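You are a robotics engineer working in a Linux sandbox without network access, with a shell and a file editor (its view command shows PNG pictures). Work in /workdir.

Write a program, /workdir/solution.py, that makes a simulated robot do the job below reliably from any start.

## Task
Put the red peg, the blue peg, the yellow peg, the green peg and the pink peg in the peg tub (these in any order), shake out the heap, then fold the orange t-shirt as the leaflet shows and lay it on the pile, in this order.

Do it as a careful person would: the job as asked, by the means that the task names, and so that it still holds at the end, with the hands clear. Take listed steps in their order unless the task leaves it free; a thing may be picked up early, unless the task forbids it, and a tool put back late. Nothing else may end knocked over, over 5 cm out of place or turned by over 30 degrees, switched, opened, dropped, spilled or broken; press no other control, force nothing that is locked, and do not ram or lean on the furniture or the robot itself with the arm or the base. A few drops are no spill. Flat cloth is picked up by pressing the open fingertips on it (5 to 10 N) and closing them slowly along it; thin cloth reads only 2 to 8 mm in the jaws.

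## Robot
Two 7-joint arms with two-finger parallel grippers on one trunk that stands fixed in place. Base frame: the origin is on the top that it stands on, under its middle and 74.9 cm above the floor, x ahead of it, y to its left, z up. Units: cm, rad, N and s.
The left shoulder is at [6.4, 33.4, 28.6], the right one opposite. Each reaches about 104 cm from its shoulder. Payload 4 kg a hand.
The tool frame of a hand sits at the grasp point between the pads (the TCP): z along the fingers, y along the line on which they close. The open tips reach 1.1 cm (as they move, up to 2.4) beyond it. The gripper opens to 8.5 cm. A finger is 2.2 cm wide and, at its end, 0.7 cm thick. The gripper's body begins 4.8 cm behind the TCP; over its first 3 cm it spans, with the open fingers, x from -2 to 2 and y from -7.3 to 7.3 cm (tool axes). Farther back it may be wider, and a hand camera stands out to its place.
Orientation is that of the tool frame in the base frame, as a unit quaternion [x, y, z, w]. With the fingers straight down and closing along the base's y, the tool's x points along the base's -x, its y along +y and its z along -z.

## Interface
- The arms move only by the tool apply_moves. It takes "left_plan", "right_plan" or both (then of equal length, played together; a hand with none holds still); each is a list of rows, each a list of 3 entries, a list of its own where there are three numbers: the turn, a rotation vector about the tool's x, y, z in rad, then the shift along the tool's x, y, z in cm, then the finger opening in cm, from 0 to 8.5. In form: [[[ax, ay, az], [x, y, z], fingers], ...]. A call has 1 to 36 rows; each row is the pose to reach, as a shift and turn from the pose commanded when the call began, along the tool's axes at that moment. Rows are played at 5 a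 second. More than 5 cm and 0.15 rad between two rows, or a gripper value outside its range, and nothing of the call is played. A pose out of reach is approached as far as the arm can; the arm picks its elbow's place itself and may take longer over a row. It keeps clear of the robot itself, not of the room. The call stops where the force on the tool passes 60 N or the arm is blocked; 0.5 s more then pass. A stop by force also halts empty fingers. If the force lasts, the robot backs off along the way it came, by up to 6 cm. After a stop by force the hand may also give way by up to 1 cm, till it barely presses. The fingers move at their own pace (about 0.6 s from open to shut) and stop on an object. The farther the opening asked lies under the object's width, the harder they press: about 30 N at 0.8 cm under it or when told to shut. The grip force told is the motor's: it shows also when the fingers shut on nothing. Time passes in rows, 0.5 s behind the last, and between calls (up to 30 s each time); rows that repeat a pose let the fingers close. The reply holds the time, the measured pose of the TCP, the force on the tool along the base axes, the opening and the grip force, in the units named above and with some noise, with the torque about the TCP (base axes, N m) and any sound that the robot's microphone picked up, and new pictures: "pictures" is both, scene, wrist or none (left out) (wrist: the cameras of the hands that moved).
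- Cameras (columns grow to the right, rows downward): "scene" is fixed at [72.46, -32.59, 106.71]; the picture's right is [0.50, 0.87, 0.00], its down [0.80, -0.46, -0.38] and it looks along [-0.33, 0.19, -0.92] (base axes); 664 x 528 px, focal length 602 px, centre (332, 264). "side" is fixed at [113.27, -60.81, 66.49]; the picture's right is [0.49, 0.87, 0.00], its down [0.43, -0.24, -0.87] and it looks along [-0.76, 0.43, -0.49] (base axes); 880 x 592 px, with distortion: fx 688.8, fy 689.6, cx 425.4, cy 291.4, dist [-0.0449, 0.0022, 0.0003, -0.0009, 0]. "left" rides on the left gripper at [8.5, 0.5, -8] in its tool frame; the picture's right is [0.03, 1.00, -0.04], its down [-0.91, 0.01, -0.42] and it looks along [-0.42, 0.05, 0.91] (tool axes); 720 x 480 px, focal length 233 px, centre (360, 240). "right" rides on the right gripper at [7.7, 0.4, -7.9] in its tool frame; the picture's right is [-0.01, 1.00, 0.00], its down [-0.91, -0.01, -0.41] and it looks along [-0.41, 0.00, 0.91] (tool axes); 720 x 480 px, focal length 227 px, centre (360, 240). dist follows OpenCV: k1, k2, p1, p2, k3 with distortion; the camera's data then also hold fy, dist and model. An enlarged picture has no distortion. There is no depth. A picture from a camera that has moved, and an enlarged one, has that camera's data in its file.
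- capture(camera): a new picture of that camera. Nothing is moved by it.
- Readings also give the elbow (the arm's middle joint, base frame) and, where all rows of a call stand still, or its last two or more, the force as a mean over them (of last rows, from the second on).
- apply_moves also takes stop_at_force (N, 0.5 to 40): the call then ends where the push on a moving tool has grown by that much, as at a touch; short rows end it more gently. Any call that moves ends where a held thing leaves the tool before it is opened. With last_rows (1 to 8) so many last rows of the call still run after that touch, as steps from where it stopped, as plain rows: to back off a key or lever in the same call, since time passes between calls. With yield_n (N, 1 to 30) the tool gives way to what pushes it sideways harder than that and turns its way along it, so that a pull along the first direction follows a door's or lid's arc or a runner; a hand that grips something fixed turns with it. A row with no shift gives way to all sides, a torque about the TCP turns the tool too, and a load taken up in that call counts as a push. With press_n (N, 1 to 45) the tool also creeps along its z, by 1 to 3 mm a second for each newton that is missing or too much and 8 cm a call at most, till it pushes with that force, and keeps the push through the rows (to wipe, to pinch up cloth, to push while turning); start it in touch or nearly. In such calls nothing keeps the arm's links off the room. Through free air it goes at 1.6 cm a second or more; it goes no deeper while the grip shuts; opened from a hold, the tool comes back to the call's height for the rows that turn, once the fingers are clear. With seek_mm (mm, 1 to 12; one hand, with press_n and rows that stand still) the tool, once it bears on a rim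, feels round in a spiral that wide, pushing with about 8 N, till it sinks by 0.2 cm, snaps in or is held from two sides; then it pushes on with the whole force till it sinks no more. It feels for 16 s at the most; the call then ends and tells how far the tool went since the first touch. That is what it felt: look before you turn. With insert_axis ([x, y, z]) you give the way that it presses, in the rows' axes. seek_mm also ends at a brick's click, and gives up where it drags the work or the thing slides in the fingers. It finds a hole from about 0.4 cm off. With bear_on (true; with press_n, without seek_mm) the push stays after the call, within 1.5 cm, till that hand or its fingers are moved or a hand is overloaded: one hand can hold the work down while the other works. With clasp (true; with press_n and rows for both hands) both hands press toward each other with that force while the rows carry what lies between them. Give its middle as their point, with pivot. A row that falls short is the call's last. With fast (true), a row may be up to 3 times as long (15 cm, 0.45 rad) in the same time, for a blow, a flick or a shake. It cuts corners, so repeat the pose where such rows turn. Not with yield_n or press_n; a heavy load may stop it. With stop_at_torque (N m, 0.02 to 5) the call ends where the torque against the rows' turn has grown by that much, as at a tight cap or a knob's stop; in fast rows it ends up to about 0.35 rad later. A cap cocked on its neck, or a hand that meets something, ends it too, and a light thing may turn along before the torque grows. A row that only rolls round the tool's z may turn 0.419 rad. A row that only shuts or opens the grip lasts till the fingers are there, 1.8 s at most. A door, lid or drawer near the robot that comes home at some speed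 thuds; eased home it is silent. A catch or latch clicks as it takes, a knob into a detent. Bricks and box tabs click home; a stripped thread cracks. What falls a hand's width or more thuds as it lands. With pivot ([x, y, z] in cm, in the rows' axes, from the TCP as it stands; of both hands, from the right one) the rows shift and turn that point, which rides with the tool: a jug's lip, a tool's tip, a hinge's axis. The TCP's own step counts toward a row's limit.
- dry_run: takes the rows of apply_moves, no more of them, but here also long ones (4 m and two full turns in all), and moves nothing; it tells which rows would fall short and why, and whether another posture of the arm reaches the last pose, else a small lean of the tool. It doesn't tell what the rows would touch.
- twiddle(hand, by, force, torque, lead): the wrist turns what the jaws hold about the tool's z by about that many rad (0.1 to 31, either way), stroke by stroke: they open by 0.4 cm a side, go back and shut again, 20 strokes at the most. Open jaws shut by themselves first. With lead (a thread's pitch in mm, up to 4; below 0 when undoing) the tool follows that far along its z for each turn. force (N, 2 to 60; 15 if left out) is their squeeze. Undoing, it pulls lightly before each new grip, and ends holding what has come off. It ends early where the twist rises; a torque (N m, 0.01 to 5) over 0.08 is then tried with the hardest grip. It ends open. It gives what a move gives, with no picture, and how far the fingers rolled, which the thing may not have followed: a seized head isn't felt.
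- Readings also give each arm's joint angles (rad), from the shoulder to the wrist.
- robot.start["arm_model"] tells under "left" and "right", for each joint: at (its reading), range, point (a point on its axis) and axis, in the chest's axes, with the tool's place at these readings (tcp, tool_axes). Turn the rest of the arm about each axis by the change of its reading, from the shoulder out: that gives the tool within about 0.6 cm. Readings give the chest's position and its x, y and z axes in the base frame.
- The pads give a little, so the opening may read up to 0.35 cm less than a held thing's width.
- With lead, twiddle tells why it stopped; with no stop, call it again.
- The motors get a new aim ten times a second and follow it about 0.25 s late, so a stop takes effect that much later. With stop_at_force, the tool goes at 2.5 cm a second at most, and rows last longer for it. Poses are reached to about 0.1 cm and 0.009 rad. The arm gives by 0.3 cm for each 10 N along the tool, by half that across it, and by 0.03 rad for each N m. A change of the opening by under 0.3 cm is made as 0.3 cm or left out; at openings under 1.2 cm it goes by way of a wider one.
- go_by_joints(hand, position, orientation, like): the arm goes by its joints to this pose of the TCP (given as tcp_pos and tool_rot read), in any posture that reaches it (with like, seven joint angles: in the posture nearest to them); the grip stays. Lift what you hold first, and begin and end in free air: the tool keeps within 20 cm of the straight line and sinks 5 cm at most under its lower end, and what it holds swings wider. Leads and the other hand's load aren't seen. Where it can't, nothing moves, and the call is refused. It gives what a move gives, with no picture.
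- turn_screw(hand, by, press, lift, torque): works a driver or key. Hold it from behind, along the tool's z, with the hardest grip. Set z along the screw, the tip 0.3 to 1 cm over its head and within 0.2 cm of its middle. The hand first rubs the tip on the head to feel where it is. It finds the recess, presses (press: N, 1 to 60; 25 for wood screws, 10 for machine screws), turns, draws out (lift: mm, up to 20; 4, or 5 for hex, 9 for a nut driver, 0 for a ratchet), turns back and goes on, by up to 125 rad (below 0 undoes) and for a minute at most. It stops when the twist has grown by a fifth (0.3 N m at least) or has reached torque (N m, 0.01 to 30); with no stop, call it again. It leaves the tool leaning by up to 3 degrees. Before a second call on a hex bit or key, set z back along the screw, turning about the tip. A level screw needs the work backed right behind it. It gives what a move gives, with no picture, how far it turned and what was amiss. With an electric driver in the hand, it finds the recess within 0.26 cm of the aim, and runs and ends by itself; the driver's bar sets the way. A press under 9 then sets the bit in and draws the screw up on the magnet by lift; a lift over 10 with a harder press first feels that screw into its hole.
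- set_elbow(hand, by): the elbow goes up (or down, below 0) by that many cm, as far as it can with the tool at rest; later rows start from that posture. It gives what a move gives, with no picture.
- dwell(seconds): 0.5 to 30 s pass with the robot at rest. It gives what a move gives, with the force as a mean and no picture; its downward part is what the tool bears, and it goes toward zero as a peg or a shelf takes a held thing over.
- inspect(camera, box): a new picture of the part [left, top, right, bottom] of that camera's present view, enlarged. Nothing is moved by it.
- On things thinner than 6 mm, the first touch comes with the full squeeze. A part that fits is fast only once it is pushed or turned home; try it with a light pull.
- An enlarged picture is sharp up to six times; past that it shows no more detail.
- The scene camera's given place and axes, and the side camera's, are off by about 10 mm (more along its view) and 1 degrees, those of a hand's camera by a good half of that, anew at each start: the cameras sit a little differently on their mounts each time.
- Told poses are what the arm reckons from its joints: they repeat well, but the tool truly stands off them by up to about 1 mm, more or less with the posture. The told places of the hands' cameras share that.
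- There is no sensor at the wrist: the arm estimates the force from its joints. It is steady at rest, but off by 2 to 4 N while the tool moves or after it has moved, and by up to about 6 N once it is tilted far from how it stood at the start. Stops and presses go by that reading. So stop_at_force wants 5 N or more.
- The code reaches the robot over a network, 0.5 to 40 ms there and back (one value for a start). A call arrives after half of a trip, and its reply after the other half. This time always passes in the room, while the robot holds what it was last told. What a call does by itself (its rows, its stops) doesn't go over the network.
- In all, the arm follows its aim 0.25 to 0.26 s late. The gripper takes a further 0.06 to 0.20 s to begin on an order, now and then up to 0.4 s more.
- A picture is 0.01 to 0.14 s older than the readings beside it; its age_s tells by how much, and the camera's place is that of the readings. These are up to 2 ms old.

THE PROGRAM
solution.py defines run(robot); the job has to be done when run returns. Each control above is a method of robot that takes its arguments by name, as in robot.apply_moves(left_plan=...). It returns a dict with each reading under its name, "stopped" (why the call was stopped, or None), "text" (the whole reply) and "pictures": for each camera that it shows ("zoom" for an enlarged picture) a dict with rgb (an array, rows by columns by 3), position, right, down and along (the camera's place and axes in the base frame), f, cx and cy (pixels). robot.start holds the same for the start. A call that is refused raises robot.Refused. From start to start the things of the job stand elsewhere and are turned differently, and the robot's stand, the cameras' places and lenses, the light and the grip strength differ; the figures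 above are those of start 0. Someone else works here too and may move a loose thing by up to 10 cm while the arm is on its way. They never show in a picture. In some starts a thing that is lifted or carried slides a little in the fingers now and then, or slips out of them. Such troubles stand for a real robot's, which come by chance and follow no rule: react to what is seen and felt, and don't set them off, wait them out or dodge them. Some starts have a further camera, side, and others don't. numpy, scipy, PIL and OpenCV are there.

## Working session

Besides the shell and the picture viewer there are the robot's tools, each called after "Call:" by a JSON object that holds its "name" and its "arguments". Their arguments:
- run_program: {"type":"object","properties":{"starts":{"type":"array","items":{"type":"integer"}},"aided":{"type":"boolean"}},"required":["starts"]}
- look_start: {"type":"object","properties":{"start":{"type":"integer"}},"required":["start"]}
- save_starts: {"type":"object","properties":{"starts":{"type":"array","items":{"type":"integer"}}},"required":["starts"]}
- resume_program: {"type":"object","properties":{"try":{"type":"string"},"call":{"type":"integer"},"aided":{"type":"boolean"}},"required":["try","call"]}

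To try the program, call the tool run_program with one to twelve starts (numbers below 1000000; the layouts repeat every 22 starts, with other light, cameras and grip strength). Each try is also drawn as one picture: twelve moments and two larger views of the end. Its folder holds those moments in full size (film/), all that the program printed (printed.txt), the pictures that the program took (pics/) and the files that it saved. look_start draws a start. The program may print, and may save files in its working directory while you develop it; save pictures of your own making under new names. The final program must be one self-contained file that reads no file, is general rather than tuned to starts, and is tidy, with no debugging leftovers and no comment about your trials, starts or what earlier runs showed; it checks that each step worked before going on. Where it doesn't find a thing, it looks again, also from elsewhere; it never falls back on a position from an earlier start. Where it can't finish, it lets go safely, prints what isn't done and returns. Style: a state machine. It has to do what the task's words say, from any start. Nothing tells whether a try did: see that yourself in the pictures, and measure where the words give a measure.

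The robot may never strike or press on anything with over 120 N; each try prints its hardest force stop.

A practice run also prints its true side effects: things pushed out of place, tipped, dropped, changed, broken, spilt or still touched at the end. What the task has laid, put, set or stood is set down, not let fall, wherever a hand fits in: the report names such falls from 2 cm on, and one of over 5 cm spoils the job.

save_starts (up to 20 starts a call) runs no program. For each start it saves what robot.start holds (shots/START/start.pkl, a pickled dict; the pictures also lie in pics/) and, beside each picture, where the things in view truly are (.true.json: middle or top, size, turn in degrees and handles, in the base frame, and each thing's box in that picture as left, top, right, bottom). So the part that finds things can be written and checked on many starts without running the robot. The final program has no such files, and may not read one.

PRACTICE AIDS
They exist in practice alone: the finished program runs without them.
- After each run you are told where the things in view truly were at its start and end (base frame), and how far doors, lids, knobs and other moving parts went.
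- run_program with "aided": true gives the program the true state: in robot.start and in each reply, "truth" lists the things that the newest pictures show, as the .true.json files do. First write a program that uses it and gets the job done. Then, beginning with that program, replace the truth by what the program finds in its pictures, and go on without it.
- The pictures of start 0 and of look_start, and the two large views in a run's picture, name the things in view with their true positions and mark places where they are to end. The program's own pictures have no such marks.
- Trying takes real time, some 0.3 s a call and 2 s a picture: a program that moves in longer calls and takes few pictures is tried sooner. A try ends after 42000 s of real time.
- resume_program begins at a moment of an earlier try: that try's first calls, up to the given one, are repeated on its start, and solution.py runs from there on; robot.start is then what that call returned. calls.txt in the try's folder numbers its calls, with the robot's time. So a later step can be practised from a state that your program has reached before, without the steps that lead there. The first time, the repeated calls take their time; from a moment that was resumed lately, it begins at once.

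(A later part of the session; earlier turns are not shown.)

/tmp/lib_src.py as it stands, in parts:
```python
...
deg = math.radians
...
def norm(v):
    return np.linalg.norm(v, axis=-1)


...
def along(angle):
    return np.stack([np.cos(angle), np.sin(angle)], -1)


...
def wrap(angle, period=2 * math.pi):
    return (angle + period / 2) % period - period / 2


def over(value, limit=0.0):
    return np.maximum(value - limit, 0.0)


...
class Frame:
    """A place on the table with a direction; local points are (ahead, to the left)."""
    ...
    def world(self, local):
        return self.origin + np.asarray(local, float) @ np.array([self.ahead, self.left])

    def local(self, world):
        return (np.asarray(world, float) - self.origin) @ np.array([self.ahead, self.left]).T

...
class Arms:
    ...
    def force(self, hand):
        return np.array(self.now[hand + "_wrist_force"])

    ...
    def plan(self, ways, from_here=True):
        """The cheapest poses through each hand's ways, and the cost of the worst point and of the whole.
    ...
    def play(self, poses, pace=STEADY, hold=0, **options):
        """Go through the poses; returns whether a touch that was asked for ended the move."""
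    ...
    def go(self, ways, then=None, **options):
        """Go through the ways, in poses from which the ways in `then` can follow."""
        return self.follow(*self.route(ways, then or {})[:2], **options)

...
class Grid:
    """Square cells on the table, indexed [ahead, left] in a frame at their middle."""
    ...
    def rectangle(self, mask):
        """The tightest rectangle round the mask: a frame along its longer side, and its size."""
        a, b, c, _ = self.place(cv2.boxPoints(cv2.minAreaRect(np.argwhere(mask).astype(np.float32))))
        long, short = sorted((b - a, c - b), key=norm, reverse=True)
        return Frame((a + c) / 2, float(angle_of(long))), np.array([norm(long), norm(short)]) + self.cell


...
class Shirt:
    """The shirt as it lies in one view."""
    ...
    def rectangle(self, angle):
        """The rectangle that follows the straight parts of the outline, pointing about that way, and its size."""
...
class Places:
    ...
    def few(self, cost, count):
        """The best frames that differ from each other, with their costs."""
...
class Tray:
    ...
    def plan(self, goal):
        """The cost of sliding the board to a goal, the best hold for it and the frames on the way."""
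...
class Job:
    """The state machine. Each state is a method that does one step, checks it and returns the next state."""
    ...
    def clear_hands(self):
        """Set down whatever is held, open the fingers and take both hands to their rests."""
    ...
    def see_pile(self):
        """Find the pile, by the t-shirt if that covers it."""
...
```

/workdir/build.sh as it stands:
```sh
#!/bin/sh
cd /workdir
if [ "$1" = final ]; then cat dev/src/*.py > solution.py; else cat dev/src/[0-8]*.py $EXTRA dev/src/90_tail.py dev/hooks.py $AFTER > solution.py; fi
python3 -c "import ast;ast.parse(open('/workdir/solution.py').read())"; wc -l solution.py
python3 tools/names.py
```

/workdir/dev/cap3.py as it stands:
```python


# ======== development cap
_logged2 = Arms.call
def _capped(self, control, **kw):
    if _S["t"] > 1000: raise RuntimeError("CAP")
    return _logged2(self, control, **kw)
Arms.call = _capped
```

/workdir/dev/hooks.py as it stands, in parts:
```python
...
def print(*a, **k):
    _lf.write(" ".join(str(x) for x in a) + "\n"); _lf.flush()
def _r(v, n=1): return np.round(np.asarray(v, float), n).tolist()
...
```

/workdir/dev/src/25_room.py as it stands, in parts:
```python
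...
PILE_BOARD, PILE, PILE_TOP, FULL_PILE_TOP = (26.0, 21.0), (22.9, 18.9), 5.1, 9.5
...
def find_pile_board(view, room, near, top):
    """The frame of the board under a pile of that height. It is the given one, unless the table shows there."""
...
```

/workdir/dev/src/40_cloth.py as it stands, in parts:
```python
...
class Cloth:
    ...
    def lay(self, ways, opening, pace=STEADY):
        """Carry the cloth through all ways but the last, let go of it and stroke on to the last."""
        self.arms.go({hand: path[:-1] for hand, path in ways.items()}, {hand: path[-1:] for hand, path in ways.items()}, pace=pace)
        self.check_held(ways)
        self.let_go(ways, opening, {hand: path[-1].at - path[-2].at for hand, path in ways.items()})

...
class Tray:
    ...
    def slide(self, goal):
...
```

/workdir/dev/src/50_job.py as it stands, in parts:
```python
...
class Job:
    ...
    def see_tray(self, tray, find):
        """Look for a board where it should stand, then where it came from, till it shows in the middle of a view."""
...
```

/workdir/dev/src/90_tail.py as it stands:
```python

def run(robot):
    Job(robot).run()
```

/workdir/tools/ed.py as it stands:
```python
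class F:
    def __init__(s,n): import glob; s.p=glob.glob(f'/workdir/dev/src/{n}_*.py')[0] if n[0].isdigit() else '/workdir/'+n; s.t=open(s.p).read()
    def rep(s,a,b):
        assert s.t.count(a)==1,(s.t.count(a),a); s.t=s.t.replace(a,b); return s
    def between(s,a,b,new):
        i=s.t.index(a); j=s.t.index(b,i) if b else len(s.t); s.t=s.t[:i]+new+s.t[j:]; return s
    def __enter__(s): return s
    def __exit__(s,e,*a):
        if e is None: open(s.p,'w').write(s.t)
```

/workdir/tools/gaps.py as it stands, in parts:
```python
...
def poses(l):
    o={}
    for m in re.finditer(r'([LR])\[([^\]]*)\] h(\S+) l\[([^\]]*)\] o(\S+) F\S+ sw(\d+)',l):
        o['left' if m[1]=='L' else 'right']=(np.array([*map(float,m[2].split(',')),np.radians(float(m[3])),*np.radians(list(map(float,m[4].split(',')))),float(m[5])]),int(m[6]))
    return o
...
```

```bash
cd /workdir && python3 - <<'E'
import sys; sys.path.insert(0,'tools')
from ed import F
with F('00') as f:
    f.rep('''    def near(self, other,''','''    def seen(self, other):
        """Another frame in local terms."""
        return Frame(self.local(other.origin), wrap(other.angle - self.angle))

    def placed(self, local):
        """The frame that a local one stands for."""
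        return Frame(self.world(local.origin), self.angle + local.angle)

    def near(self, other,''')
with F('40') as f:
    f.between('''    """A board with a load,''','''    def stands_at''','''    """A board with a load, which is slid over the table between the flat sides of the shut fingers."""
    arms: Arms
    name: str                   # the names of its own frame and of its load's in the room
    load: str
    size: tuple
    load_size: tuple
    top: float
    board: Frame = field(default_factory=lambda: Frame(np.zeros(2), 0.0))       # in its own frame
    home: Frame = None
    came_from: Frame = None

    @property
    def frame(self):
        return getattr(self.arms.room, self.name)

    def things(self, frame):
        """Its own frame and its load's if it stood in that frame, or nowhere if that is None."""
        return {self.load: frame and frame.placed(self.frame.seen(getattr(self.arms.room, self.load))), self.name: frame}

''')
    f.rep('''in the board's frame, at which the left and the right hand could clasp it."""''','''in its own frame, at which the left and the right hand could clasp the board."""''')
    f.rep("yield reach * beside + np.outer([side, -side], out) * (self.size[axis] / 2 + 1.0)","yield self.board.world(reach * beside + np.outer([side, -side], out) * (self.size[axis] / 2 + 1.0))")
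    f.rep("2 + int(max(abs(turn) / deg(16), norm(shift) / 12))","2 + int(max(abs(turn) / deg(12), norm(shift) / 7))")
    f.between('''            clasped = self.feel(hold, self.frame.angle)
''','''            outward =''','''            clasped = self.feel(hold, self.frame.angle)
            for k, frame in enumerate(frames[1:], 1):
                clasped = clasped and self.push(hold, frame, {hand: path[k] for hand, path in poses.items()})
''')
    f.rep('''    def feel(self, hold, angle):''','''    def push(self, hold, frame, poses):
        """Slide the clasped board a short way, with the fingertips just on the table; returns whether they are still on it."""
        arms, ends = self.arms, {}
        for hand, pose in poses.items():
            tip = arms.tip(hand)
            height = max(pose[2], tip[2] + 0.03 * (arms.force(hand)[2] - 12))
            ends[hand] = [np.r_[frame.world(self.frame.local(tip[:2])), height, pose[3:]]]
        try:
            arms.play(ends, (1.4, 0.06), hold=1, clasp=True, press_n=18)
        finally:
            clasped = self.feel(hold, frame.angle)
        return clasped

    def feel(self, hold, angle):''')
    f.between('''    def slide_home(self):''',None,'''    def home_stand(self):
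        """Where the board and a load that has shifted on it are as near to their first places as both can be."""
        return self.home.placed(Frame(-self.board.origin / 2, -self.board.angle / 2))

    def slide_home(self):
        """Slide the board back to where it stood, or only turn it if it has more than one hold's turn to go."""
        turn = self.frame.seen(self.home_stand()).angle
        self.slide(self.home_stand() if abs(turn) < deg(100) else replace(self.frame, angle=self.frame.angle + turn / 2))

    def is_home(self):
        return not self.home or self.frame.near(self.home_stand(), 2.5, deg(10))


''')
with F('50') as f: f.rep("{tray.board}","{tray.name}")
with F('70') as f:
    f.rep("{tray.board}","{tray.name}")
    f.between('''        """Find the pile, by the t-shirt''','''    def closed_end''','''        """Find the pile, by the t-shirt if that covers it, and the board under it."""
        def under_shirt(view, room, near):
            shirt = Shirt(view, room, Grid(near, (60, 60), 0.25), PILE_TOP + 1.2)
            return shirt.found and Frame(shirt.centre, shirt.rectangle(near.angle - self.cover.angle)[0].angle).placed(self.cover)

        tray = self.pile
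        view = self.see_tray(tray, under_shirt if self.cover else find_pile)
        tray.board = tray.frame.seen(find_pile_board(view, self.room, tray.frame.placed(tray.board), tray.top))
        return tray.frame

''')
    f.rep('''        self.cover, self.pile.top = pile.local(shirt.centre), FULL_PILE_TOP - 1
        frame, size = shirt.rectangle(pile.angle)
''','''        frame, size = shirt.rectangle(pile.angle)
        self.cover, self.pile.top = Frame(shirt.centre, frame.angle).seen(pile), FULL_PILE_TOP - 1
''')
    f.rep('''        cloth.lay({hand: ways}, 3.0, (1.5, 0.1))
        return self.check_pile
''','''        cloth.lay({hand: ways}, 3.0, (1.5, 0.1))
''')
with F('00') as f: f.rep("import dataclass, replace","import dataclass, field, replace")
E
tail -c 200 dev/src/40_cloth.py | cat -A | tail -4; head -3 dev/src/50_job.py; cat tools/fan.py; python3 tools/fan.py 43 | cut -c1-220; cat dev/e19.py | head -60
```

```text
    def is_home(self):$
        return not self.home or self.frame.near(self.home_stand(), 2.5, deg(10))$
$
$
# ---------------------------------------------------------------- the job

# How far ahead in its frame, and how high, the hands are while hanging cloth is laid down.
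import sys,math,re; sys.path.insert(0,'/workdir/tools')
from pk import *
X=[];names=[]
def hands(l): return [(np.array(eval(q[2])),float(q[3]),np.array(eval(q[4])),float(q[5]),eval(q[6])) for q in re.finditer(r'([LR])\[([^\]]+)\] h(\S+) l\[([^\]]+)\] o(\S+) F\[([^\]]+)\]',l)]
def shirt_of(d,h): return S.Shirt(view(d),room(d),S.Grid(S.Frame(np.mean(d['mem']['job']['laid'],0),0.0),(64,64),0.125),h)
def tr(d):
    t=d['truth']['orange t-shirt']; return np.array([t['neck'][:2],np.mean(t['own_corners'][:2],0)[:2]])
for run in map(int,sys.argv[1:]):
  for s in sorted(int(d.split('start')[1]) for d in glob.glob(f'/workdir/runs/{run:03d}_start*')):
    txt=open(f'/workdir/runs/{run:03d}_start{s}/log.txt').read().split('\n')
    before=strip=None; L={int(m[1]):l for l in txt if (m:=re.match(r'   c(\d+) ',l))}
    M={int(m[1]):{k:float(v) for k,v in re.findall(r'(\w+)=(\S+)',l)} for l in txt if (m:=re.match(r'   M c(\d+) check_pile',l))}
    for f in files(run,s):
        d=pickle.load(open(f,'rb')); n=int(f[-7:-4])
        if not d['zoom']: continue
        if d['state']=='judge': flat=f
        if d['state']=='fold_hem': strip=f; first=None
        if d['state']=='check_packet' and strip and not first: first=n
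        if d['state']=='lay_on_pile': before=f
        if d['state']=='check_pile' and before and n in M:
            d0,d1=load(strip),load(before); n0=int(before[-7:-4]); before=None; m=M[n]
            s0,s1=shirt_of(d0,0.5),shirt_of(d1,0.8)
            f0,z0=s0.rectangle(un(d0['mem']['job']['frame']).angle); f1,z1=s1.rectangle(f0.angle)
            R=[h for k in range(n0,n) if len(h:=hands(L.get(k,'')))==2 and max(h[0][3],h[1][3])<2.5]
            hi=[i for i,h in enumerate(R) if h[0][0][2]>20]
            if not hi or m['edges']>5: continue
            a,b=R[hi[0]-1],R[-1]; p=un(d['mem']['room']['pile'])
            def bite(h,ahead):
                v=S.across(S.unit((h[0][0]-h[1][0])[:2])); v*=np.sign(v@ahead); return S.Frame((h[0][0]+h[1][0])[:2]/2,float(S.angle_of(v)))
            A,B=bite(a,f1.ahead),bite(b,p.ahead)
            us=np.linspace(-6,6,9)
            sl=lambda sh,v0: -math.degrees(np.polyfit(us,[f0.local(sh.edge(f0.world((v0,u)),-f0.ahead))[0] for u in us],1)[0])
            T0,T1,T2=f0.local(tr(d0)),f0.local(tr(d1)),B.local(tr(d))*[1,-1]; TA=A.local(tr(d1))
            row=dict(fan=T2[1,1]-T2[0,1]-(T0[1,1]-T0[0,1]), neck=T2[0,1], hem=T2[1,1]-T0[1,1], dneck=T2[0,1]-TA[0,1], dhem=T2[1,1]-TA[1,1], crease=sl(s1,10),
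                     hem0=sl(s0,-10), bite=math.degrees(S.wrap(A.angle-f0.angle)), nmov=T1[0,1]-T0[0,1], hmov=T1[1,1]-T0[1,1], n0=T0[0,1], rect=math.degrees(S.wrap(f1.angle-f0.angle)),
                     roll=-float(np.mean([np.dot(x[2],p.left) for x in b])), roll0=float(np.mean([np.dot(x[2],f1.left) for x in a])), rot=math.degrees(S.wrap(p.angle+math.pi-f1.angle)), come=-p.local(f1.origin)[1])
            dj=pickle.load(open(flat,'rb')); oc=lambda d: f0.local(np.array(d['truth']['orange t-shirt']['own_corners'])[:2,:2]); c0,c1,c2=oc(dj),oc(d0),oc(d1); o=np.argsort(-c0[:,1]); c0,c1,c2=c0[o],c1[o],c2[o]; nj=f0.local(tr(dj))
            for k in ('rot','come','dhem'): row.pop(k)
            row.update(shear0=c0[1,0]-c0[0,0], axis=math.degrees(S.angle_of(nj[0]-nj[1])), dvL=c1[0,0]-c0[0,0], dvR=c1[1,0]-c0[1,0], shear=c1[1,0]-c1[0,0], shear2=c2[1,0]-c2[0,0])
            X.append(list(row.values()))
            print(f"{run}:{s}:{strip[-7:-4]}:{first}:{n}".ljust(20)," ".join(f"{v:6.1f}" for k,v in row.items()))
X=np.array(X); K=list(row); C=np.corrcoef(X.T); print(len(X))
print(" "*20," ".join(f"{k:>6}" for k in K))
for nm,r in (("mean",X.mean(0)),("sd",X.std(0)),*zip(K[:6],C)): print(f"{nm:20}"," ".join(f"{v:6.2f}" for v in r))
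pickle.dump((K,X),open('/tmp/fan.pkl','wb'))
43:112:218:228:262     -0.3   -0.0   -1.0   -1.2   -0.7   -1.8   -0.9    0.3    0.2    0.7    1.3    7.0    5.7   -0.7   -0.4    0.3   -1.0   -1.9    1.9
43:114:190:200:228     -2.7    1.7   -0.9    0.2   -0.9   -2.5    0.3    0.7   -0.7   -0.1    4.7   17.6   12.5   -2.0    0.0   -0.3    0.3   -1.5    0.4
43:116:192:202:229      2.6    1.5    3.6    0.8    1.6   -3.1    0.7    0.1    1.1    0.5    0.8   16.5   -6.0   -0.7    1.6   -0.0   -0.6   -1.3    1.3
43:118:169:179:209      0.6   -0.7   -0.9   -0.8   -0.5   -4.5    1.0    0.0    0.2    0.9    0.4   19.8   24.4   -0.2    3.0    0.4   -0.7   -1.3    1.4
43:120:168:179:205      0.4    3.5    3.1    3.0    2.6   13.1    3.3    0.3    0.2    0.7    2.2   16.4    8.9    1.9    1.3   -0.2    0.3    2.5   -1.3
43:120:357:368:396     -0.2   -2.2   -1.5   -0.6    0.6   -0.3    0.8    0.0   -0.4   -0.8   -2.0   22.4   22.0   -0.4   -0.0   -0.4   -0.5   -0.5    0.7
43:121:172:182:207      2.2   -2.7   -0.7   -3.0    0.2   -5.7   -0.7   -0.1    0.2    0.3   -0.6   27.2   27.8   -2.0    1.7    0.6   -0.1   -2.6    2.3
43:123:194:204:246     -1.1    2.0    0.3   -0.6   -4.1   -3.8   -2.9    0.1   -0.1    0.7    1.8   12.2    9.3   -0.7    1.1   -0.3   -0.2   -0.7   -0.7
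43:124:194:207:235     -0.0   -0.7   -0.8   -0.8    0.3   -6.0    1.9    0.5    0.2    0.0    1.6    8.2   12.7   -1.5   -0.3   -0.4   -0.8   -1.9    1.8
43:125:244:254:281     -0.8    1.5    1.4    2.4    3.4   -3.2    2.4    0.2    0.4   -0.7    0.8   24.1   15.5   -1.1   -0.8   -1.0   -0.2   -0.2    1.2
43:127:206:218:237     -0.3    0.6    1.1   -0.0   -3.0   -4.1   -1.6    0.2    0.1   -0.8   -1.0   15.6   15.6   -1.5    0.0   -0.0   -0.2   -1.6   -0.0
43:129:182:192:219     -0.4    0.5    0.5    0.8    6.6   -5.6    5.2    0.2    1.0   -0.4    5.3    2.6    0.1   -2.6   -0.4   -0.5   -0.2   -2.2    5.4
43:129:333:344:373     -1.8    1.3    0.7    1.2   -1.6    4.1   -1.8    0.0   -0.8   -1.1   -1.8   15.5   15.7    0.5    0.0    0.1   -0.0    0.4   -1.1
43:131:194:204:231      1.6   -2.0   -0.3   -0.6    2.2   -3.7    1.7   -0.1   -0.1   -0.2   -2.1   -0.1    0.1   -3.2    0.4   -0.6    0.8   -1.9    2.4
14
                        fan   neck    hem  dneck crease   hem0   bite   nmov   hmov     n0   rect   roll  roll0 shear0   axis    dvL    dvR  shear shear2
mean                  -0.01   0.31   0.33   0.05   0.48  -1.93   0.68   0.16   0.11  -0.03   0.80  14.64  11.74  -1.02   0.51  -0.17  -0.22  -1.07   1.12
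sd                     1.39   1.72   1.50   1.48   2.63   4.87   2.09   0.21   0.52   0.64   2.18   7.63   9.29   1.25   1.03   0.40   0.46   1.25   1.66
fan                    1.00  -0.44   0.27  -0.30   0.27  -0.15   0.17  -0.58   0.59   0.38  -0.36   0.04  -0.15  -0.11   0.52   0.31  -0.06  -0.23   0.32
neck                  -0.44   1.00   0.69   0.78  -0.04   0.54   0.03   0.50   0.05   0.14   0.50  -0.00  -0.37   0.53  -0.05  -0.24   0.11   0.64  -0.50
hem                    0.27   0.69   1.00   0.72   0.26   0.47   0.20   0.01   0.48   0.08   0.11   0.05  -0.51   0.40   0.14  -0.18   0.19   0.53  -0.27
dneck                 -0.30   0.78   0.72   1.00   0.40   0.63   0.43   0.27   0.12  -0.24   0.26  -0.00  -0.36   0.47  -0.24  -0.56   0.27   0.75  -0.32
crease                 0.27  -0.04   0.26   0.40   1.00   0.06   0.93  -0.03   0.58  -0.14   0.34  -0.21  -0.37  -0.20  -0.21  -0.47   0.20   0.02   0.65
hem0                  -0.15   0.54   0.47   0.63   0.06   1.00   0.10   0.06  -0.28   0.04  -0.05   0.13  -0.04   0.80   0.07  -0.00   0.30   0.91  -0.62

    def probe(self):
        pile, shirt = self.room.pile, self.see_shirt(PILE_TOP + 1.2)
        tips = shirt.neckline(pile)
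        e = {f"{n}{v}": pile.local(shirt.edge(pile.world((v, 0)), s * pile.left))[1] for n, s in (("L", 1), ("R", -1)) for v in (-8, 0, 4, 7)}
        frame, size = shirt.rectangle(pile.angle)
        self.measures = dict(u=tips[:, 1].mean(), v=tips[:, 0].mean(), **e, out=shirt.sticks_out(frame, size), fill=shirt.area / shirt.grid.rectangle(shirt.mask)[1].prod())
        return tips

    def shift_top(self, tips, by, lateral, lift):
        pile, cloth = self.room.pile, self.cloth
        top = Frame(pile.world(tips.mean(0)), pile.angle + angle_of(tips[0] - tips[1]) - math.pi / 2)
        spot = Spot(self.shirt.edge(top.world((-6, lateral)), top.ahead) - 0.9 * top.ahead, -top.ahead, 3.0, deg(30))
        level, by = self.room.table + PILE_TOP, pile.world(by) - pile.origin
        ways = [Way(xyz(spot.bite + share * by + v * pile.ahead, level + z), 0.0, float(angle_of(spot.inward)), deg(45), deg(56), deg(48), rigid=5.0)
                for share, v, z in ((0.2, -lift ** 2 / 60, 0.8 + lift), (1.05, -lift ** 2 / 60, 0.8 + lift), (1, 0.0, 1.0))]
        ways.append(replace(ways[-1], at=ways[-1].at - xyz(2.5 * spot.inward, 0.0)))
        hand = min(HANDS, key=lambda h: self.arms.cost({h: [cloth.over_spot(spot, 0.0), *ways]}))
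        cloth.pinch({hand: spot}, {hand: ways}, 15.0)
        cloth.lay({hand: ways}, 3.0, (1.5, 0.1))

    def trial(self):
        tips = self.probe()
        self.shift_top(tips, (-1.1, -2.8), -6.6, 4.0)
        tips = self.probe()
        self.shift_top(tips, (1.5, 0), 3.0, 3.0)
        self.probe()
        self.take_back()
        self.see_shirt()
```

```bash
cd /workdir && cat > dev/e20.py <<'E'


def _trial(self):
    room = self.room
    st = self.study_pile
    while st.__name__ != "make_room": st = st()
    for want in (-60, -90, -75):
        try:
            self.see_pile()
            stands, cost = self.pile.stands([room.heap + 11 * along(a / 2) for a in range(13)])
            turn = np.degrees(stands.angle - room.pile.angle)
            cost = cost + 0.3 * np.abs(turn - want) + 0.3 * over(22.0, norm(stands.origin - room.pile.origin))
            c, goal = min(((c + self.pile.plan(g)[0], g) for c, g in stands.few(cost, 4)), key=lambda x: x[0])
            print("GOAL", round(c, 1), _r(goal.origin), round(math.degrees(goal.angle)))
            self.pile.slide(goal)
        except Trouble as e:
            print("TROUBLE", e); self.clear_hands()
        for _ in range(3):
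            try:
                self.see_pile()
                print("SEAT", _r(self.pile.board.origin), round(math.degrees(self.pile.board.angle)))
                if self.pile.is_home(): break
                self.pile.slide_home()
            except Trouble as e:
                print("TROUBLE", e); self.clear_hands()
    self.clear_hands()
Job.choose_peg = _trial
E
AFTER="dev/cap3.py dev/e20.py" ./build.sh
```

```text
2447 solution.py
undefined spot pt 666
```

Call:
{"name": "run_program", "arguments": {"starts": [123,103,77,112,118,84,81,74,121,96,114,125], "aided": true}}

```text
start 123: the program ran to its end; ended at 235 s after 118 calls; force stops 0; side effects: none; picture: runs/044_start123/film.png
truly, at the start (base frame, cm): red peg middle [19.2, -19.5, 1.4], turned 93.0 degrees; peg tub inside top [24.8, -8.1, 1.2], turned -1.0 degrees; blue peg middle [24.6, -19.3, 1.4], turned 87.0 degrees; yellow peg middle [30.0, -20.0, 1.4], turned 90.0 degrees; green peg middle [10.7, -22.5, 0.5], turned -122.0 degrees; pink peg middle [26.4, -32.7, 1.4], turned 157.0 degrees; orange t-shirt middle [53.9, -0.2, 3.1], its own corners (two of the hem, then the upper outer ends) [[55.0, -8.0, 0.0], [53.6, -0.9, 0.0], [63.3, 5.5, 0.0], [46.6, -6.3, 0.0]], the middle of its top edge [55.4, 8.4, 0.4], 21% lying open; folding leaflet middle [51.3, 25.2, 13.2], turned 2.0 degrees; peg tub middle [24.8, -8.1, 2.6], turned -1.0 degrees
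truly, at the end (base frame, cm): red peg middle [19.2, -19.5, 1.4], turned 93.0 degrees; peg tub inside top [24.8, -8.1, 1.2], turned -1.0 degrees; blue peg middle [24.6, -19.3, 1.4], turned 87.0 degrees; yellow peg middle [30.0, -20.0, 1.4], turned 90.0 degrees; green peg middle [10.7, -22.5, 0.5], turned -122.0 degrees; pink peg middle [26.4, -32.7, 1.4], turned 157.0 degrees; orange t-shirt middle [53.9, -0.2, 3.1], its own corners (two of the hem, then the upper outer ends) [[55.0, -8.0, 0.0], [53.6, -0.9, 0.0], [63.3, 5.5, 0.0], [46.6, -6.3, 0.0]], the middle of its top edge [55.4, 8.4, 0.4], 21% lying open; folding leaflet middle [51.2, 25.2, 13.2], turned 2.0 degrees

start 103: the program ran to its end; ended at 219 s after 117 calls; force stops 0; side effects: none; picture: runs/044_start103/film.png
truly, at the start (base frame, cm): red peg middle [19.2, -37.5, 0.1], turned -40.0 degrees; peg tub inside top [28.3, -10.6, 0.8], turned 5.0 degrees; blue peg middle [29.3, -21.8, 1.0], turned 93.0 degrees; yellow peg middle [34.7, -21.9, 1.0], turned 96.0 degrees; green peg middle [17.1, -28.4, 0.1], turned 114.0 degrees; pink peg middle [33.6, -36.8, 0.8], turned -141.0 degrees; orange t-shirt middle [65.0, 1.7, 2.6], its own corners (two of the hem, then the upper outer ends) [[65.5, -6.2, -0.4], [64.7, 1.0, -0.4], [74.8, 6.7, -0.4], [57.4, -3.9, -0.4]], the middle of its top edge [67.2, 10.1, 0.0], 20% lying open; peg tub middle [28.3, -10.6, 2.2], turned 5.0 degrees; folding leaflet middle [52.4, 27.0, 12.7], turned 11.0 degrees; peg board middle [29.2, -20.6, -0.1], turned 5.0 degrees
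truly, at the end (base frame, cm): red peg middle [19.2, -37.5, 0.1], turned -40.0 degrees; peg tub inside top [28.3, -10.6, 0.8], turned 5.0 degrees; blue peg middle [29.3, -21.8, 1.0], turned 93.0 degrees; yellow peg middle [34.7, -21.9, 1.0], turned 96.0 degrees; green peg middle [17.1, -28.4, 0.1], turned 114.0 degrees; pink peg middle [33.6, -36.8, 0.8], turned -141.0 degrees; orange t-shirt middle [65.0, 1.7, 2.6], its own corners (two of the hem, then the upper outer ends) [[65.5, -6.2, -0.4], [64.7, 1.0, -0.4], [74.8, 6.7, -0.4], [57.4, -3.9, -0.4]], the middle of its top edge [67.2, 10.1, 0.0], 20% lying open; folding leaflet middle [52.4, 27.0, 12.7], turned 11.0 degrees

start 77: the program ran to its end; ended at 234 s after 118 calls; force stops 0; side effects: none; picture: runs/044_start77/film.png
truly, at the start (base frame, cm): red peg middle [13.2, -18.8, 0.5], turned 103.0 degrees; peg tub inside top [24.8, -9.1, 1.2], turned 3.0 degrees; blue peg middle [25.3, -20.3, 1.4], turned 91.0 degrees; yellow peg middle [30.7, -20.6, 1.4], turned 94.0 degrees; green peg middle [22.1, -30.4, 1.4], turned 87.0 degrees; pink peg middle [30.3, -33.7, 1.4], turned -150.0 degrees; orange t-shirt middle [61.8, 0.4, 3.0], its own corners (two of the hem, then the upper outer ends) [[62.8, -7.5, 0.0], [61.5, -0.3, 0.0], [71.3, 6.0, 0.0], [54.5, -5.7, 0.0]], the middle of its top edge [63.5, 8.9, 0.4], 21% lying open; folding leaflet middle [58.7, 27.9, 13.1], turned -3.0 degrees; peg tub middle [24.8, -9.1, 2.6], turned 3.0 degrees
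truly, at the end (base frame, cm): red peg middle [13.2, -18.8, 0.5], turned 103.0 degrees; peg tub inside top [24.8, -9.1, 1.2], turned 3.0 degrees; blue peg middle [25.3, -20.3, 1.4], turned 91.0 degrees; yellow peg middle [30.7, -20.6, 1.4], turned 94.0 degrees; green peg middle [22.1, -30.4, 1.4], turned 87.0 degrees; pink peg middle [30.3, -33.7, 1.4], turned -150.0 degrees; orange t-shirt middle [61.8, 0.4, 3.0], its own corners (two of the hem, then the upper outer ends) [[62.8, -7.5, 0.0], [61.5, -0.3, 0.0], [71.3, 6.0, 0.0], [54.5, -5.7, 0.0]], the middle of its top edge [63.5, 8.9, 0.4], 21% lying open; folding leaflet middle [58.7, 27.9, 13.1], turned -3.0 degrees

start 112: the program ran to its end; ended at 153 s after 74 calls; force stops 0; side effects: none; picture: runs/044_start112/film.png
truly, at the start (base frame, cm): red peg middle [21.2, -16.1, 1.2], turned 96.0 degrees; peg tub inside top [26.3, -4.5, 1.0], turned 2.0 degrees; blue peg middle [26.6, -15.7, 1.2], turned 90.0 degrees; yellow peg middle [12.3, -22.4, 0.3], turned -63.0 degrees; green peg middle [23.3, -25.8, 1.2], turned 86.0 degrees; pink peg middle [29.2, -30.4, 1.2], turned -139.0 degrees; orange t-shirt middle [53.8, 4.0, 2.9], its own corners (two of the hem, then the upper outer ends) [[56.1, -3.6, -0.2], [53.6, 3.3, -0.2], [62.3, 11.1, -0.2], [47.6, -3.1, -0.2]], the middle of its top edge [54.1, 12.7, 0.2], 21% lying open; peg tub middle [26.3, -4.5, 2.4], turned 2.0 degrees; folding leaflet middle [42.3, 27.5, 13.0], turned 6.0 degrees; peg board middle [26.5, -14.5, 0.2], turned 2.0 degrees
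truly, at the end (base frame, cm): red peg middle [21.2, -16.1, 1.2], turned 96.0 degrees; peg tub inside top [26.3, -4.5, 1.0], turned 2.0 degrees; blue peg middle [26.6, -15.7, 1.2], turned 90.0 degrees; yellow peg middle [12.3, -22.4, 0.3], turned -63.0 degrees; green peg middle [23.3, -25.8, 1.2], turned 86.0 degrees; pink peg middle [29.2, -30.4, 1.2], turned -139.0 degrees; orange t-shirt middle [53.8, 4.0, 2.9], its own corners (two of the hem, then the upper outer ends) [[56.1, -3.6, -0.2], [53.6, 3.3, -0.2], [62.3, 11.1, -0.2], [47.6, -3.1, -0.2]], the middle of its top edge [54.1, 12.7, 0.2], 21% lying open; folding leaflet middle [42.2, 27.5, 13.0], turned 6.0 degrees

start 118: the program ran to its end; ended at 362 s after 186 calls; force stops 0; side effects: wa pile board was pushed out of place; picture: runs/044_start118/film.png
truly, at the start (base frame, cm): red peg middle [23.0, -15.8, 1.5], turned 100.0 degrees; peg tub inside top [27.1, -3.7, 1.3], turned 6.0 degrees; blue peg middle [16.7, -19.8, 0.6], turned -81.0 degrees; yellow peg middle [33.8, -14.9, 1.5], turned 97.0 degrees; green peg middle [32.3, -28.1, 1.5], turned 32.0 degrees; pink peg middle [17.2, -29.5, 0.6], turned -76.0 degrees; orange t-shirt middle [64.5, 9.2, 3.1], its own corners (two of the hem, then the upper outer ends) [[66.7, 1.6, 0.1], [64.3, 8.5, 0.1], [73.1, 16.2, 0.1], [58.2, 2.2, 0.1]], the middle of its top edge [64.9, 17.9, 0.5], 21% lying open; peg tub middle [27.1, -3.7, 2.7], turned 6.0 degrees; folding leaflet middle [51.0, 32.4, 13.2], turned 0.0 degrees; peg board middle [28.2, -13.7, 0.4], turned 6.0 degrees
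truly, at the end (base frame, cm): red peg middle [23.0, -15.8, 1.5], turned 100.0 degrees; peg tub inside top [27.1, -3.7, 1.3], turned 6.0 degrees; blue peg middle [16.7, -19.8, 0.6], turned -81.0 degrees; yellow peg middle [33.8, -14.9, 1.5], turned 97.0 degrees; green peg middle [32.3, -28.1, 1.5], turned 32.0 degrees; pink peg middle [17.2, -29.5, 0.6], turned -76.0 degrees; orange t-shirt middle [64.5, 9.2, 3.1], its own corners (two of the hem, then the upper outer ends) [[66.7, 1.6, 0.1], [64.3, 8.5, 0.1], [73.1, 16.2, 0.1], [58.2, 2.2, 0.1]], the middle of its top edge [64.9, 17.9, 0.5], 21% lying open; folding leaflet middle [51.0, 32.4, 13.2], turned 0.0 degrees

start 84: the program ran to its end; ended at 260 s after 136 calls; force stops 0; side effects: none; picture: runs/044_start84/film.png
truly, at the start (base frame, cm): red peg middle [15.6, -35.0, -0.1], turned -84.0 degrees; peg tub inside top [24.6, -10.0, 0.6], turned 5.0 degrees; blue peg middle [25.7, -21.1, 0.8], turned 93.0 degrees; yellow peg middle [31.1, -21.2, 0.8], turned 96.0 degrees; green peg middle [12.2, -11.9, -0.1], turned -64.0 degrees; pink peg middle [29.8, -33.6, 0.8], turned -19.0 degrees; orange t-shirt middle [57.8, 0.1, 2.5], its own corners (two of the hem, then the upper outer ends) [[61.3, -7.1, -0.5], [57.8, -0.7, -0.5], [65.1, 8.4, -0.6], [52.8, -7.9, -0.6]], the middle of its top edge [56.7, 8.7, -0.2], 21% lying open; folding leaflet middle [49.3, 25.9, 12.6], turned 0.0 degrees; peg tub middle [24.6, -10.0, 2.0], turned 5.0 degrees
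truly, at the end (base frame, cm): red peg middle [15.6, -35.0, -0.1], turned -84.0 degrees; peg tub inside top [24.6, -10.0, 0.6], turned 5.0 degrees; blue peg middle [25.7, -21.1, 0.8], turned 93.0 degrees; yellow peg middle [31.1, -21.2, 0.8], turned 96.0 degrees; green peg middle [12.2, -11.9, -0.1], turned -64.0 degrees; pink peg middle [29.8, -33.6, 0.8], turned -19.0 degrees; orange t-shirt middle [57.8, 0.1, 2.5], its own corners (two of the hem, then the upper outer ends) [[61.3, -7.1, -0.5], [57.8, -0.7, -0.5], [65.1, 8.4, -0.6], [52.8, -7.9, -0.6]], the middle of its top edge [56.7, 8.7, -0.2], 21% lying open; folding leaflet middle [49.3, 25.9, 12.6], turned 0.0 degrees

start 81: the program ran to its end; ended at 262 s after 129 calls; force stops 0; side effects: none; picture: runs/044_start81/film.png
truly, at the start (base frame, cm): red peg middle [19.2, -37.5, 0.1], turned -40.0 degrees; peg tub inside top [28.3, -10.6, 0.8], turned 5.0 degrees; blue peg middle [29.3, -21.8, 1.0], turned 93.0 degrees; yellow peg middle [34.7, -21.9, 1.0], turned 96.0 degrees; green peg middle [17.1, -28.4, 0.1], turned 114.0 degrees; pink peg middle [33.6, -36.8, 0.8], turned -141.0 degrees; orange t-shirt middle [65.0, 1.7, 2.6], its own corners (two of the hem, then the upper outer ends) [[65.5, -6.2, -0.4], [64.7, 1.0, -0.4], [74.8, 6.7, -0.4], [57.4, -3.9, -0.4]], the middle of its top edge [67.2, 10.1, 0.0], 20% lying open; peg tub middle [28.3, -10.6, 2.2], turned 5.0 degrees; folding leaflet middle [52.4, 27.0, 12.7], turned 11.0 degrees; peg board middle [29.2, -20.6, -0.1], turned 5.0 degrees
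truly, at the end (base frame, cm): red peg middle [19.2, -37.5, 0.1], turned -40.0 degrees; peg tub inside top [28.3, -10.6, 0.8], turned 5.0 degrees; blue peg middle [29.3, -21.8, 1.0], turned 93.0 degrees; yellow peg middle [34.7, -21.9, 1.0], turned 96.0 degrees; green peg middle [17.1, -28.4, 0.1], turned 114.0 degrees; pink peg middle [33.6, -36.8, 0.8], turned -141.0 degrees; orange t-shirt middle [65.0, 1.7, 2.6], its own corners (two of the hem, then the upper outer ends) [[65.5, -6.2, -0.4], [64.7, 1.0, -0.4], [74.8, 6.7, -0.4], [57.4, -3.9, -0.4]], the middle of its top edge [67.2, 10.1, 0.0], 20% lying open; folding leaflet middle [52.3, 29.2, 12.7], turned 14.0 degrees

start 74: the program ran to its end; ended at 224 s after 117 calls; force stops 0; side effects: none; picture: runs/044_start74/film.png
truly, at the start (base frame, cm): red peg middle [23.0, -15.8, 1.5], turned 100.0 degrees; peg tub inside top [27.1, -3.7, 1.3], turned 6.0 degrees; blue peg middle [16.7, -19.8, 0.6], turned -81.0 degrees; yellow peg middle [33.8, -14.9, 1.5], turned 97.0 degrees; green peg middle [32.3, -28.1, 1.5], turned 32.0 degrees; pink peg middle [17.2, -29.5, 0.6], turned -76.0 degrees; orange t-shirt middle [64.5, 9.2, 3.1], its own corners (two of the hem, then the upper outer ends) [[66.7, 1.6, 0.1], [64.3, 8.5, 0.1], [73.1, 16.2, 0.1], [58.2, 2.2, 0.1]], the middle of its top edge [64.9, 17.9, 0.5], 21% lying open; peg tub middle [27.1, -3.7, 2.7], turned 6.0 degrees; folding leaflet middle [51.0, 32.4, 13.2], turned 0.0 degrees; peg board middle [28.2, -13.7, 0.4], turned 6.0 degrees
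truly, at the end (base frame, cm): red peg middle [23.0, -15.8, 1.5], turned 100.0 degrees; peg tub inside top [27.1, -3.7, 1.3], turned 6.0 degrees; blue peg middle [16.7, -19.8, 0.6], turned -81.0 degrees; yellow peg middle [33.8, -14.9, 1.5], turned 97.0 degrees; green peg middle [32.3, -28.1, 1.5], turned 32.0 degrees; pink peg middle [17.2, -29.5, 0.6], turned -76.0 degrees; orange t-shirt middle [64.5, 9.2, 3.1], its own corners (two of the hem, then the upper outer ends) [[66.7, 1.6, 0.1], [64.3, 8.5, 0.1], [73.1, 16.2, 0.1], [58.2, 2.2, 0.1]], the middle of its top edge [64.9, 17.9, 0.5], 21% lying open; folding leaflet middle [51.0, 32.4, 13.2], turned 0.0 degrees

start 121: the program ran to its end; ended at 221 s after 119 calls; force stops 0; side effects: none; picture: runs/044_start121/film.png
truly, at the start (base frame, cm): red peg middle [13.2, -18.8, 0.5], turned 103.0 degrees; peg tub inside top [24.8, -9.1, 1.2], turned 3.0 degrees; blue peg middle [25.3, -20.3, 1.4], turned 91.0 degrees; yellow peg middle [30.7, -20.6, 1.4], turned 94.0 degrees; green peg middle [22.1, -30.4, 1.4], turned 87.0 degrees; pink peg middle [30.3, -33.7, 1.4], turned -150.0 degrees; orange t-shirt middle [61.8, 0.4, 3.0], its own corners (two of the hem, then the upper outer ends) [[62.8, -7.5, 0.0], [61.5, -0.3, 0.0], [71.3, 6.0, 0.0], [54.5, -5.7, 0.0]], the middle of its top edge [63.5, 8.9, 0.4], 21% lying open; peg tub middle [24.8, -9.1, 2.6], turned 3.0 degrees; folding leaflet middle [58.7, 27.9, 13.1], turned -3.0 degrees; peg board middle [25.2, -19.1, 0.3], turned 3.0 degrees
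truly, at the end (base frame, cm): red peg middle [13.2, -18.8, 0.5], turned 103.0 degrees; peg tub inside top [24.8, -9.1, 1.2], turned 3.0 degrees; blue peg middle [25.3, -20.3, 1.4], turned 91.0 degrees; yellow peg middle [30.7, -20.6, 1.4], turned 94.0 degrees; green peg middle [22.1, -30.4, 1.4], turned 87.0 degrees; pink peg middle [30.3, -33.7, 1.4], turned -150.0 degrees; orange t-shirt middle [61.8, 0.4, 3.0], its own corners (two of the hem, then the upper outer ends) [[62.8, -7.5, 0.0], [61.5, -0.3, 0.0], [71.3, 6.0, 0.0], [54.5, -5.7, 0.0]], the middle of its top edge [63.5, 8.9, 0.4], 21% lying open; folding leaflet middle [58.7, 27.9, 13.1], turned -3.0 degrees

start 96: the program ran to its end; ended at 227 s after 120 calls; force stops 0; side effects: none; picture: runs/044_start96/film.png
truly, at the start (base frame, cm): red peg middle [23.0, -15.8, 1.5], turned 100.0 degrees; peg tub inside top [27.1, -3.7, 1.3], turned 6.0 degrees; blue peg middle [16.7, -19.8, 0.6], turned -81.0 degrees; yellow peg middle [33.8, -14.9, 1.5], turned 97.0 degrees; green peg middle [32.3, -28.1, 1.5], turned 32.0 degrees; pink peg middle [17.2, -29.5, 0.6], turned -76.0 degrees; orange t-shirt middle [64.5, 9.2, 3.1], its own corners (two of the hem, then the upper outer ends) [[66.7, 1.6, 0.1], [64.3, 8.5, 0.1], [73.1, 16.2, 0.1], [58.2, 2.2, 0.1]], the middle of its top edge [64.9, 17.9, 0.5], 21% lying open; folding leaflet middle [51.0, 32.4, 13.2], turned 0.0 degrees; peg tub middle [27.1, -3.7, 2.7], turned 6.0 degrees; peg board middle [28.2, -13.7, 0.4], turned 6.0 degrees
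truly, at the end (base frame, cm): red peg middle [23.0, -15.8, 1.5], turned 100.0 degrees; peg tub inside top [27.1, -3.7, 1.3], turned 6.0 degrees; blue peg middle [16.7, -19.8, 0.6], turned -81.0 degrees; yellow peg middle [33.8, -14.9, 1.5], turned 97.0 degrees; green peg middle [32.3, -28.1, 1.5], turned 32.0 degrees; pink peg middle [17.2, -29.5, 0.6], turned -76.0 degrees; orange t-shirt middle [64.5, 9.2, 3.1], its own corners (two of the hem, then the upper outer ends) [[66.7, 1.6, 0.1], [64.3, 8.5, 0.1], [73.1, 16.2, 0.1], [58.2, 2.2, 0.1]], the middle of its top edge [64.9, 17.9, 0.5], 21% lying open; folding leaflet middle [51.0, 32.4, 13.2], turned 0.0 degrees

start 114: the program ran to its end; ended at 144 s after 68 calls; force stops 1, the hardest at 60 N; side effects: none; picture: runs/044_start114/film.png
truly, at the start (base frame, cm): red peg middle [17.7, -20.1, 1.2], turned 91.0 degrees; peg tub inside top [23.7, -8.9, 1.0], turned -3.0 degrees; blue peg middle [23.1, -20.1, 1.2], turned 85.0 degrees; yellow peg middle [28.5, -21.0, 1.2], turned 88.0 degrees; green peg middle [10.7, -18.5, 0.3], turned 103.0 degrees; pink peg middle [27.5, -34.4, 1.2], turned -128.0 degrees; orange t-shirt middle [63.2, -1.9, 2.9], its own corners (two of the hem, then the upper outer ends) [[63.6, -9.8, -0.2], [62.9, -2.6, -0.2], [73.1, 2.9, -0.2], [55.5, -7.3, -0.2]], the middle of its top edge [65.6, 6.4, 0.2], 21% lying open; folding leaflet middle [65.9, 23.3, 12.9], turned 3.0 degrees; peg tub middle [23.7, -8.9, 2.4], turned -3.0 degrees; peg board middle [23.2, -18.9, 0.1], turned -3.0 degrees
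truly, at the end (base frame, cm): red peg middle [17.7, -20.1, 1.2], turned 91.0 degrees; peg tub inside top [23.7, -8.9, 1.0], turned -3.0 degrees; blue peg middle [23.1, -20.1, 1.2], turned 85.0 degrees; yellow peg middle [28.5, -21.0, 1.2], turned 88.0 degrees; green peg middle [10.7, -18.5, 0.3], turned 103.0 degrees; pink peg middle [27.5, -34.4, 1.2], turned -128.0 degrees; orange t-shirt middle [63.2, -1.9, 2.9], its own corners (two of the hem, then the upper outer ends) [[63.6, -9.8, -0.2], [62.9, -2.6, -0.2], [73.1, 2.9, -0.2], [55.5, -7.3, -0.2]], the middle of its top edge [65.6, 6.4, 0.2], 21% lying open; folding leaflet middle [65.9, 23.3, 12.9], turned 3.0 degrees

start 125: the program ran to its end; ended at 218 s after 113 calls; force stops 0; side effects: fold tee leaflet on the floor; picture: runs/044_start125/film.png
truly, at the start (base frame, cm): red peg middle [19.2, -37.5, 0.1], turned -40.0 degrees; peg tub inside top [28.3, -10.6, 0.8], turned 5.0 degrees; blue peg middle [29.3, -21.8, 1.0], turned 93.0 degrees; yellow peg middle [34.7, -21.9, 1.0], turned 96.0 degrees; green peg middle [17.1, -28.4, 0.1], turned 114.0 degrees; pink peg middle [33.6, -36.8, 0.8], turned -141.0 degrees; orange t-shirt middle [65.0, 1.7, 2.6], its own corners (two of the hem, then the upper outer ends) [[65.5, -6.2, -0.4], [64.7, 1.0, -0.4], [74.8, 6.7, -0.4], [57.4, -3.9, -0.4]], the middle of its top edge [67.2, 10.1, 0.0], 20% lying open; folding leaflet middle [52.4, 27.0, 12.7], turned 11.0 degrees; peg tub middle [28.3, -10.6, 2.2], turned 5.0 degrees
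truly, at the end (base frame, cm): red peg middle [19.2, -37.5, 0.1], turned -40.0 degrees; peg tub inside top [28.3, -10.6, 0.8], turned 5.0 degrees; blue peg middle [29.3, -21.8, 1.0], turned 93.0 degrees; yellow peg middle [34.7, -21.9, 1.0], turned 96.0 degrees; green peg middle [17.1, -28.4, 0.1], turned 114.0 degrees; pink peg middle [33.6, -36.8, 0.8], turned -141.0 degrees; orange t-shirt middle [65.0, 1.7, 2.6], its own corners (two of the hem, then the upper outer ends) [[65.5, -6.2, -0.4], [64.7, 1.0, -0.4], [74.8, 6.7, -0.4], [57.4, -3.9, -0.4]], the middle of its top edge [67.2, 10.1, 0.0], 20% lying open
```

```bash
cd /workdir; for s in 123 103 77 112 118 84 81 74 121 96 114 125; do echo "#$s" $(grep -h 'GOAL\|TROUBLE\|SEAT\|Error\|!! [^s]' runs/044_start$s/log.txt | sed 's/SEAT \[-\?0.0, -\?0.0\] 0//; s/.*!!/!!/' | cut -c1-100 | tr '\n' ';' | sed 's/;;*/; /g'); done
```

```text
#123 GOAL 6.7 [68.8, -19.5] 38; SEAT [-0.1, -0.8] 0; SEAT [-0.1, -0.8] 0; GOAL 8.7 [65.6, -22.5] 12; SEAT [-0.1, -0.8] 0; SEAT [-0.1, -0.8] 0; GOAL 7.9 [71.6, -19.2] 29; !! the left upper arm leant on something, up to 25 N; SEAT [-0.1, -0.8] 0; SEAT [-0.1, -0.8] 0;
#103 GOAL 8.3 [77.7, -20.9] 38; SEAT [0.3, -0.2] -4; SEAT [0.3, -0.2] -4; GOAL 9.2 [62.2, -23.5] 12; SEAT [0.3, -0.2] -4; SEAT [0.3, -0.2] -4; GOAL 9.8 [62.3, -26.7] 26; SEAT [0.3, -0.2] -4; SEAT [0.3, -0.2] -4;
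#77 GOAL 9.1 [88.3, -5.9] 55; SEAT [0.2, -0.5] -4; SEAT [0.2, -0.5] -4; GOAL 10.0 [70.4, -24.1] 34; SEAT [0.2, -0.5] -4; SEAT [0.2, -0.5] -4; GOAL 9.8 [72.8, -23.8] 46; SEAT [0.2, -0.5] -4; SEAT [0.2, -0.5] -4;
#112 GOAL 6.3 [61.2, -19.0] 7; GOAL 10.5 [85.3, 10.3] -23; !! the left upper arm leant on something, up to 43 N / hardest press of base, trunk or arm so far: 4; !! the left upper arm leant on something, up to 66 N / hardest press of base, trunk or arm so far: 6; TROUBLE a move was stopped: stopped in row 3 (left hand): the arm was blocked (upper arm on somethin; !! the left upper arm leant on something, up to 31 N / hardest press of base, trunk or arm so far: 6; !! the left upper arm leant on something, up to 17 N / hardest press of base, trunk or arm so far: 6; !! hardest press of base, trunk or arm so far: 65 N; !! hardest press of base, trunk or arm so far: 65 N; !! hardest press of base, trunk or arm so far: 65 N; GOAL 9.8 [85.2, 13.3] -8; !! hardest press of base, trunk or arm so far: 65 N; !! hardest press of base, trunk or arm so far: 65 N; !! the left upper arm leant on something, up to 40 N / hardest press of base, trunk or arm so far: 6; !! the left upper arm leant on something, up to 68 N / hardest press of base, trunk or arm so far: 6; TROUBLE a move was stopped: stopped in row 3 (left hand): the arm was blocked (upper arm on somethin; !! the left upper arm leant on something, up to 32 N / hardest press of base, trunk or arm so far: 6; !! the left upper arm leant on something, up to 23 N / hardest press of base, trunk or arm so far: 6; !! the left upper arm leant on something, up to 9 N / hardest press of base, trunk or arm so far: 67; !! hardest press of base, trunk or arm so far: 67 N; !! hardest press of base, trunk or arm so far: 67 N; !! hardest press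 of base, trunk or arm so far: 67 N; !! hardest press of base, trunk or arm so far: 67 N;
#118 GOAL 8.6 [91.6, 7.3] 61; GOAL 9.2 [70.5, -16.5] 36; SEAT [-0.0, -0.6] 0; GOAL 9.3 [73.3, -19.1] -129; SEAT [0.2, 0.2] -4; SEAT [-0.3, 0.4] -4; TROUBLE a move fell short; SEAT [-0.3, 0.4] -4;
#84 GOAL 7.9 [91.7, 19.2] 57; TROUBLE the hands did not hold the board; SEAT [-1.3, 0.6] 0; GOAL 8.1 [67.6, -24.4] 28; SEAT [-1.1, -0.0] 0; SEAT [-1.1, -0.0] 0; GOAL 8.5 [73.4, -18.8] 46; SEAT [-1.1, -0.0] 0; SEAT [-1.1, -0.0] 0;
#81 GOAL 9.8 [62.2, -27.3] 38; SEAT [0.1, -0.7] 0; SEAT [0.1, -0.7] 0; GOAL 9.6 [58.6, -24.2] 12; SEAT [0.1, -0.7] 0; SEAT [0.1, -0.7] 0; GOAL 9.2 [73.6, -21.6] 27; SEAT [-0.7, -0.4] 4; !! the left upper arm leant on something, up to 27 N / stopped in row 5 (left hand): the arm was blo; TROUBLE a move was stopped: stopped in row 5 (left hand): the arm was blocked (upper arm on somethin; !! the left upper arm leant on something, up to 8 N; SEAT [0.4, -0.7] -4; SEAT [0.4, -0.7] -4;
#74 GOAL 9.0 [73.6, -19.6] 62; SEAT [0.1, -0.5] -4; SEAT [0.1, -0.5] -4; GOAL 10.8 [72.9, -16.0] 39; SEAT [0.1, -0.5] -4; SEAT [0.1, -0.5] -4; GOAL 9.5 [72.8, -19.1] 53; SEAT [0.1, -0.5] -4; SEAT [0.1, -0.5] -4;
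#121 GOAL 9.0 [91.1, -3.1] 54; GOAL 9.2 [69.9, -23.8] 29; GOAL 9.9 [73.0, -24.1] 42;
#96 GOAL 8.8 [91.5, 7.4] 62; SEAT [0.1, -0.3] -4; SEAT [0.1, -0.3] -4; GOAL 10.1 [73.2, -16.2] 37; SEAT [0.1, -0.3] -4; SEAT [0.1, -0.3] -4; GOAL 9.6 [73.3, -18.8] 52; SEAT [0.1, -0.3] -4; SEAT [0.1, -0.3] -4;
#114 GOAL 8.6 [55.6, -27.3] 3; SEAT [0.5, -0.3] -4; GOAL 116.7 [55.0, -25.8] -28; TROUBLE the arms can't get there; SEAT [0.5, -0.3] -4; GOAL 14.8 [49.4, -25.3] -13; TROUBLE a move was stopped: stopped in row 5 (left hand): the force on the tool passed its limit at ; SEAT [0.5, -0.3] -4;
#125 GOAL 8.8 [77.2, -21.2] 38; GOAL 7.7 [56.1, -24.3] 10; TROUBLE the hands did not hold the board; SEAT [2.4, 0.8] -8; SEAT [2.4, 0.8] -8; GOAL 10.0 [71.9, -22.2] 28; SEAT [2.4, 0.8] -8; !! the left upper arm leant on something, up to 13 N / heard: thud, thud; SEAT [2.4, 0.8] -8;
```

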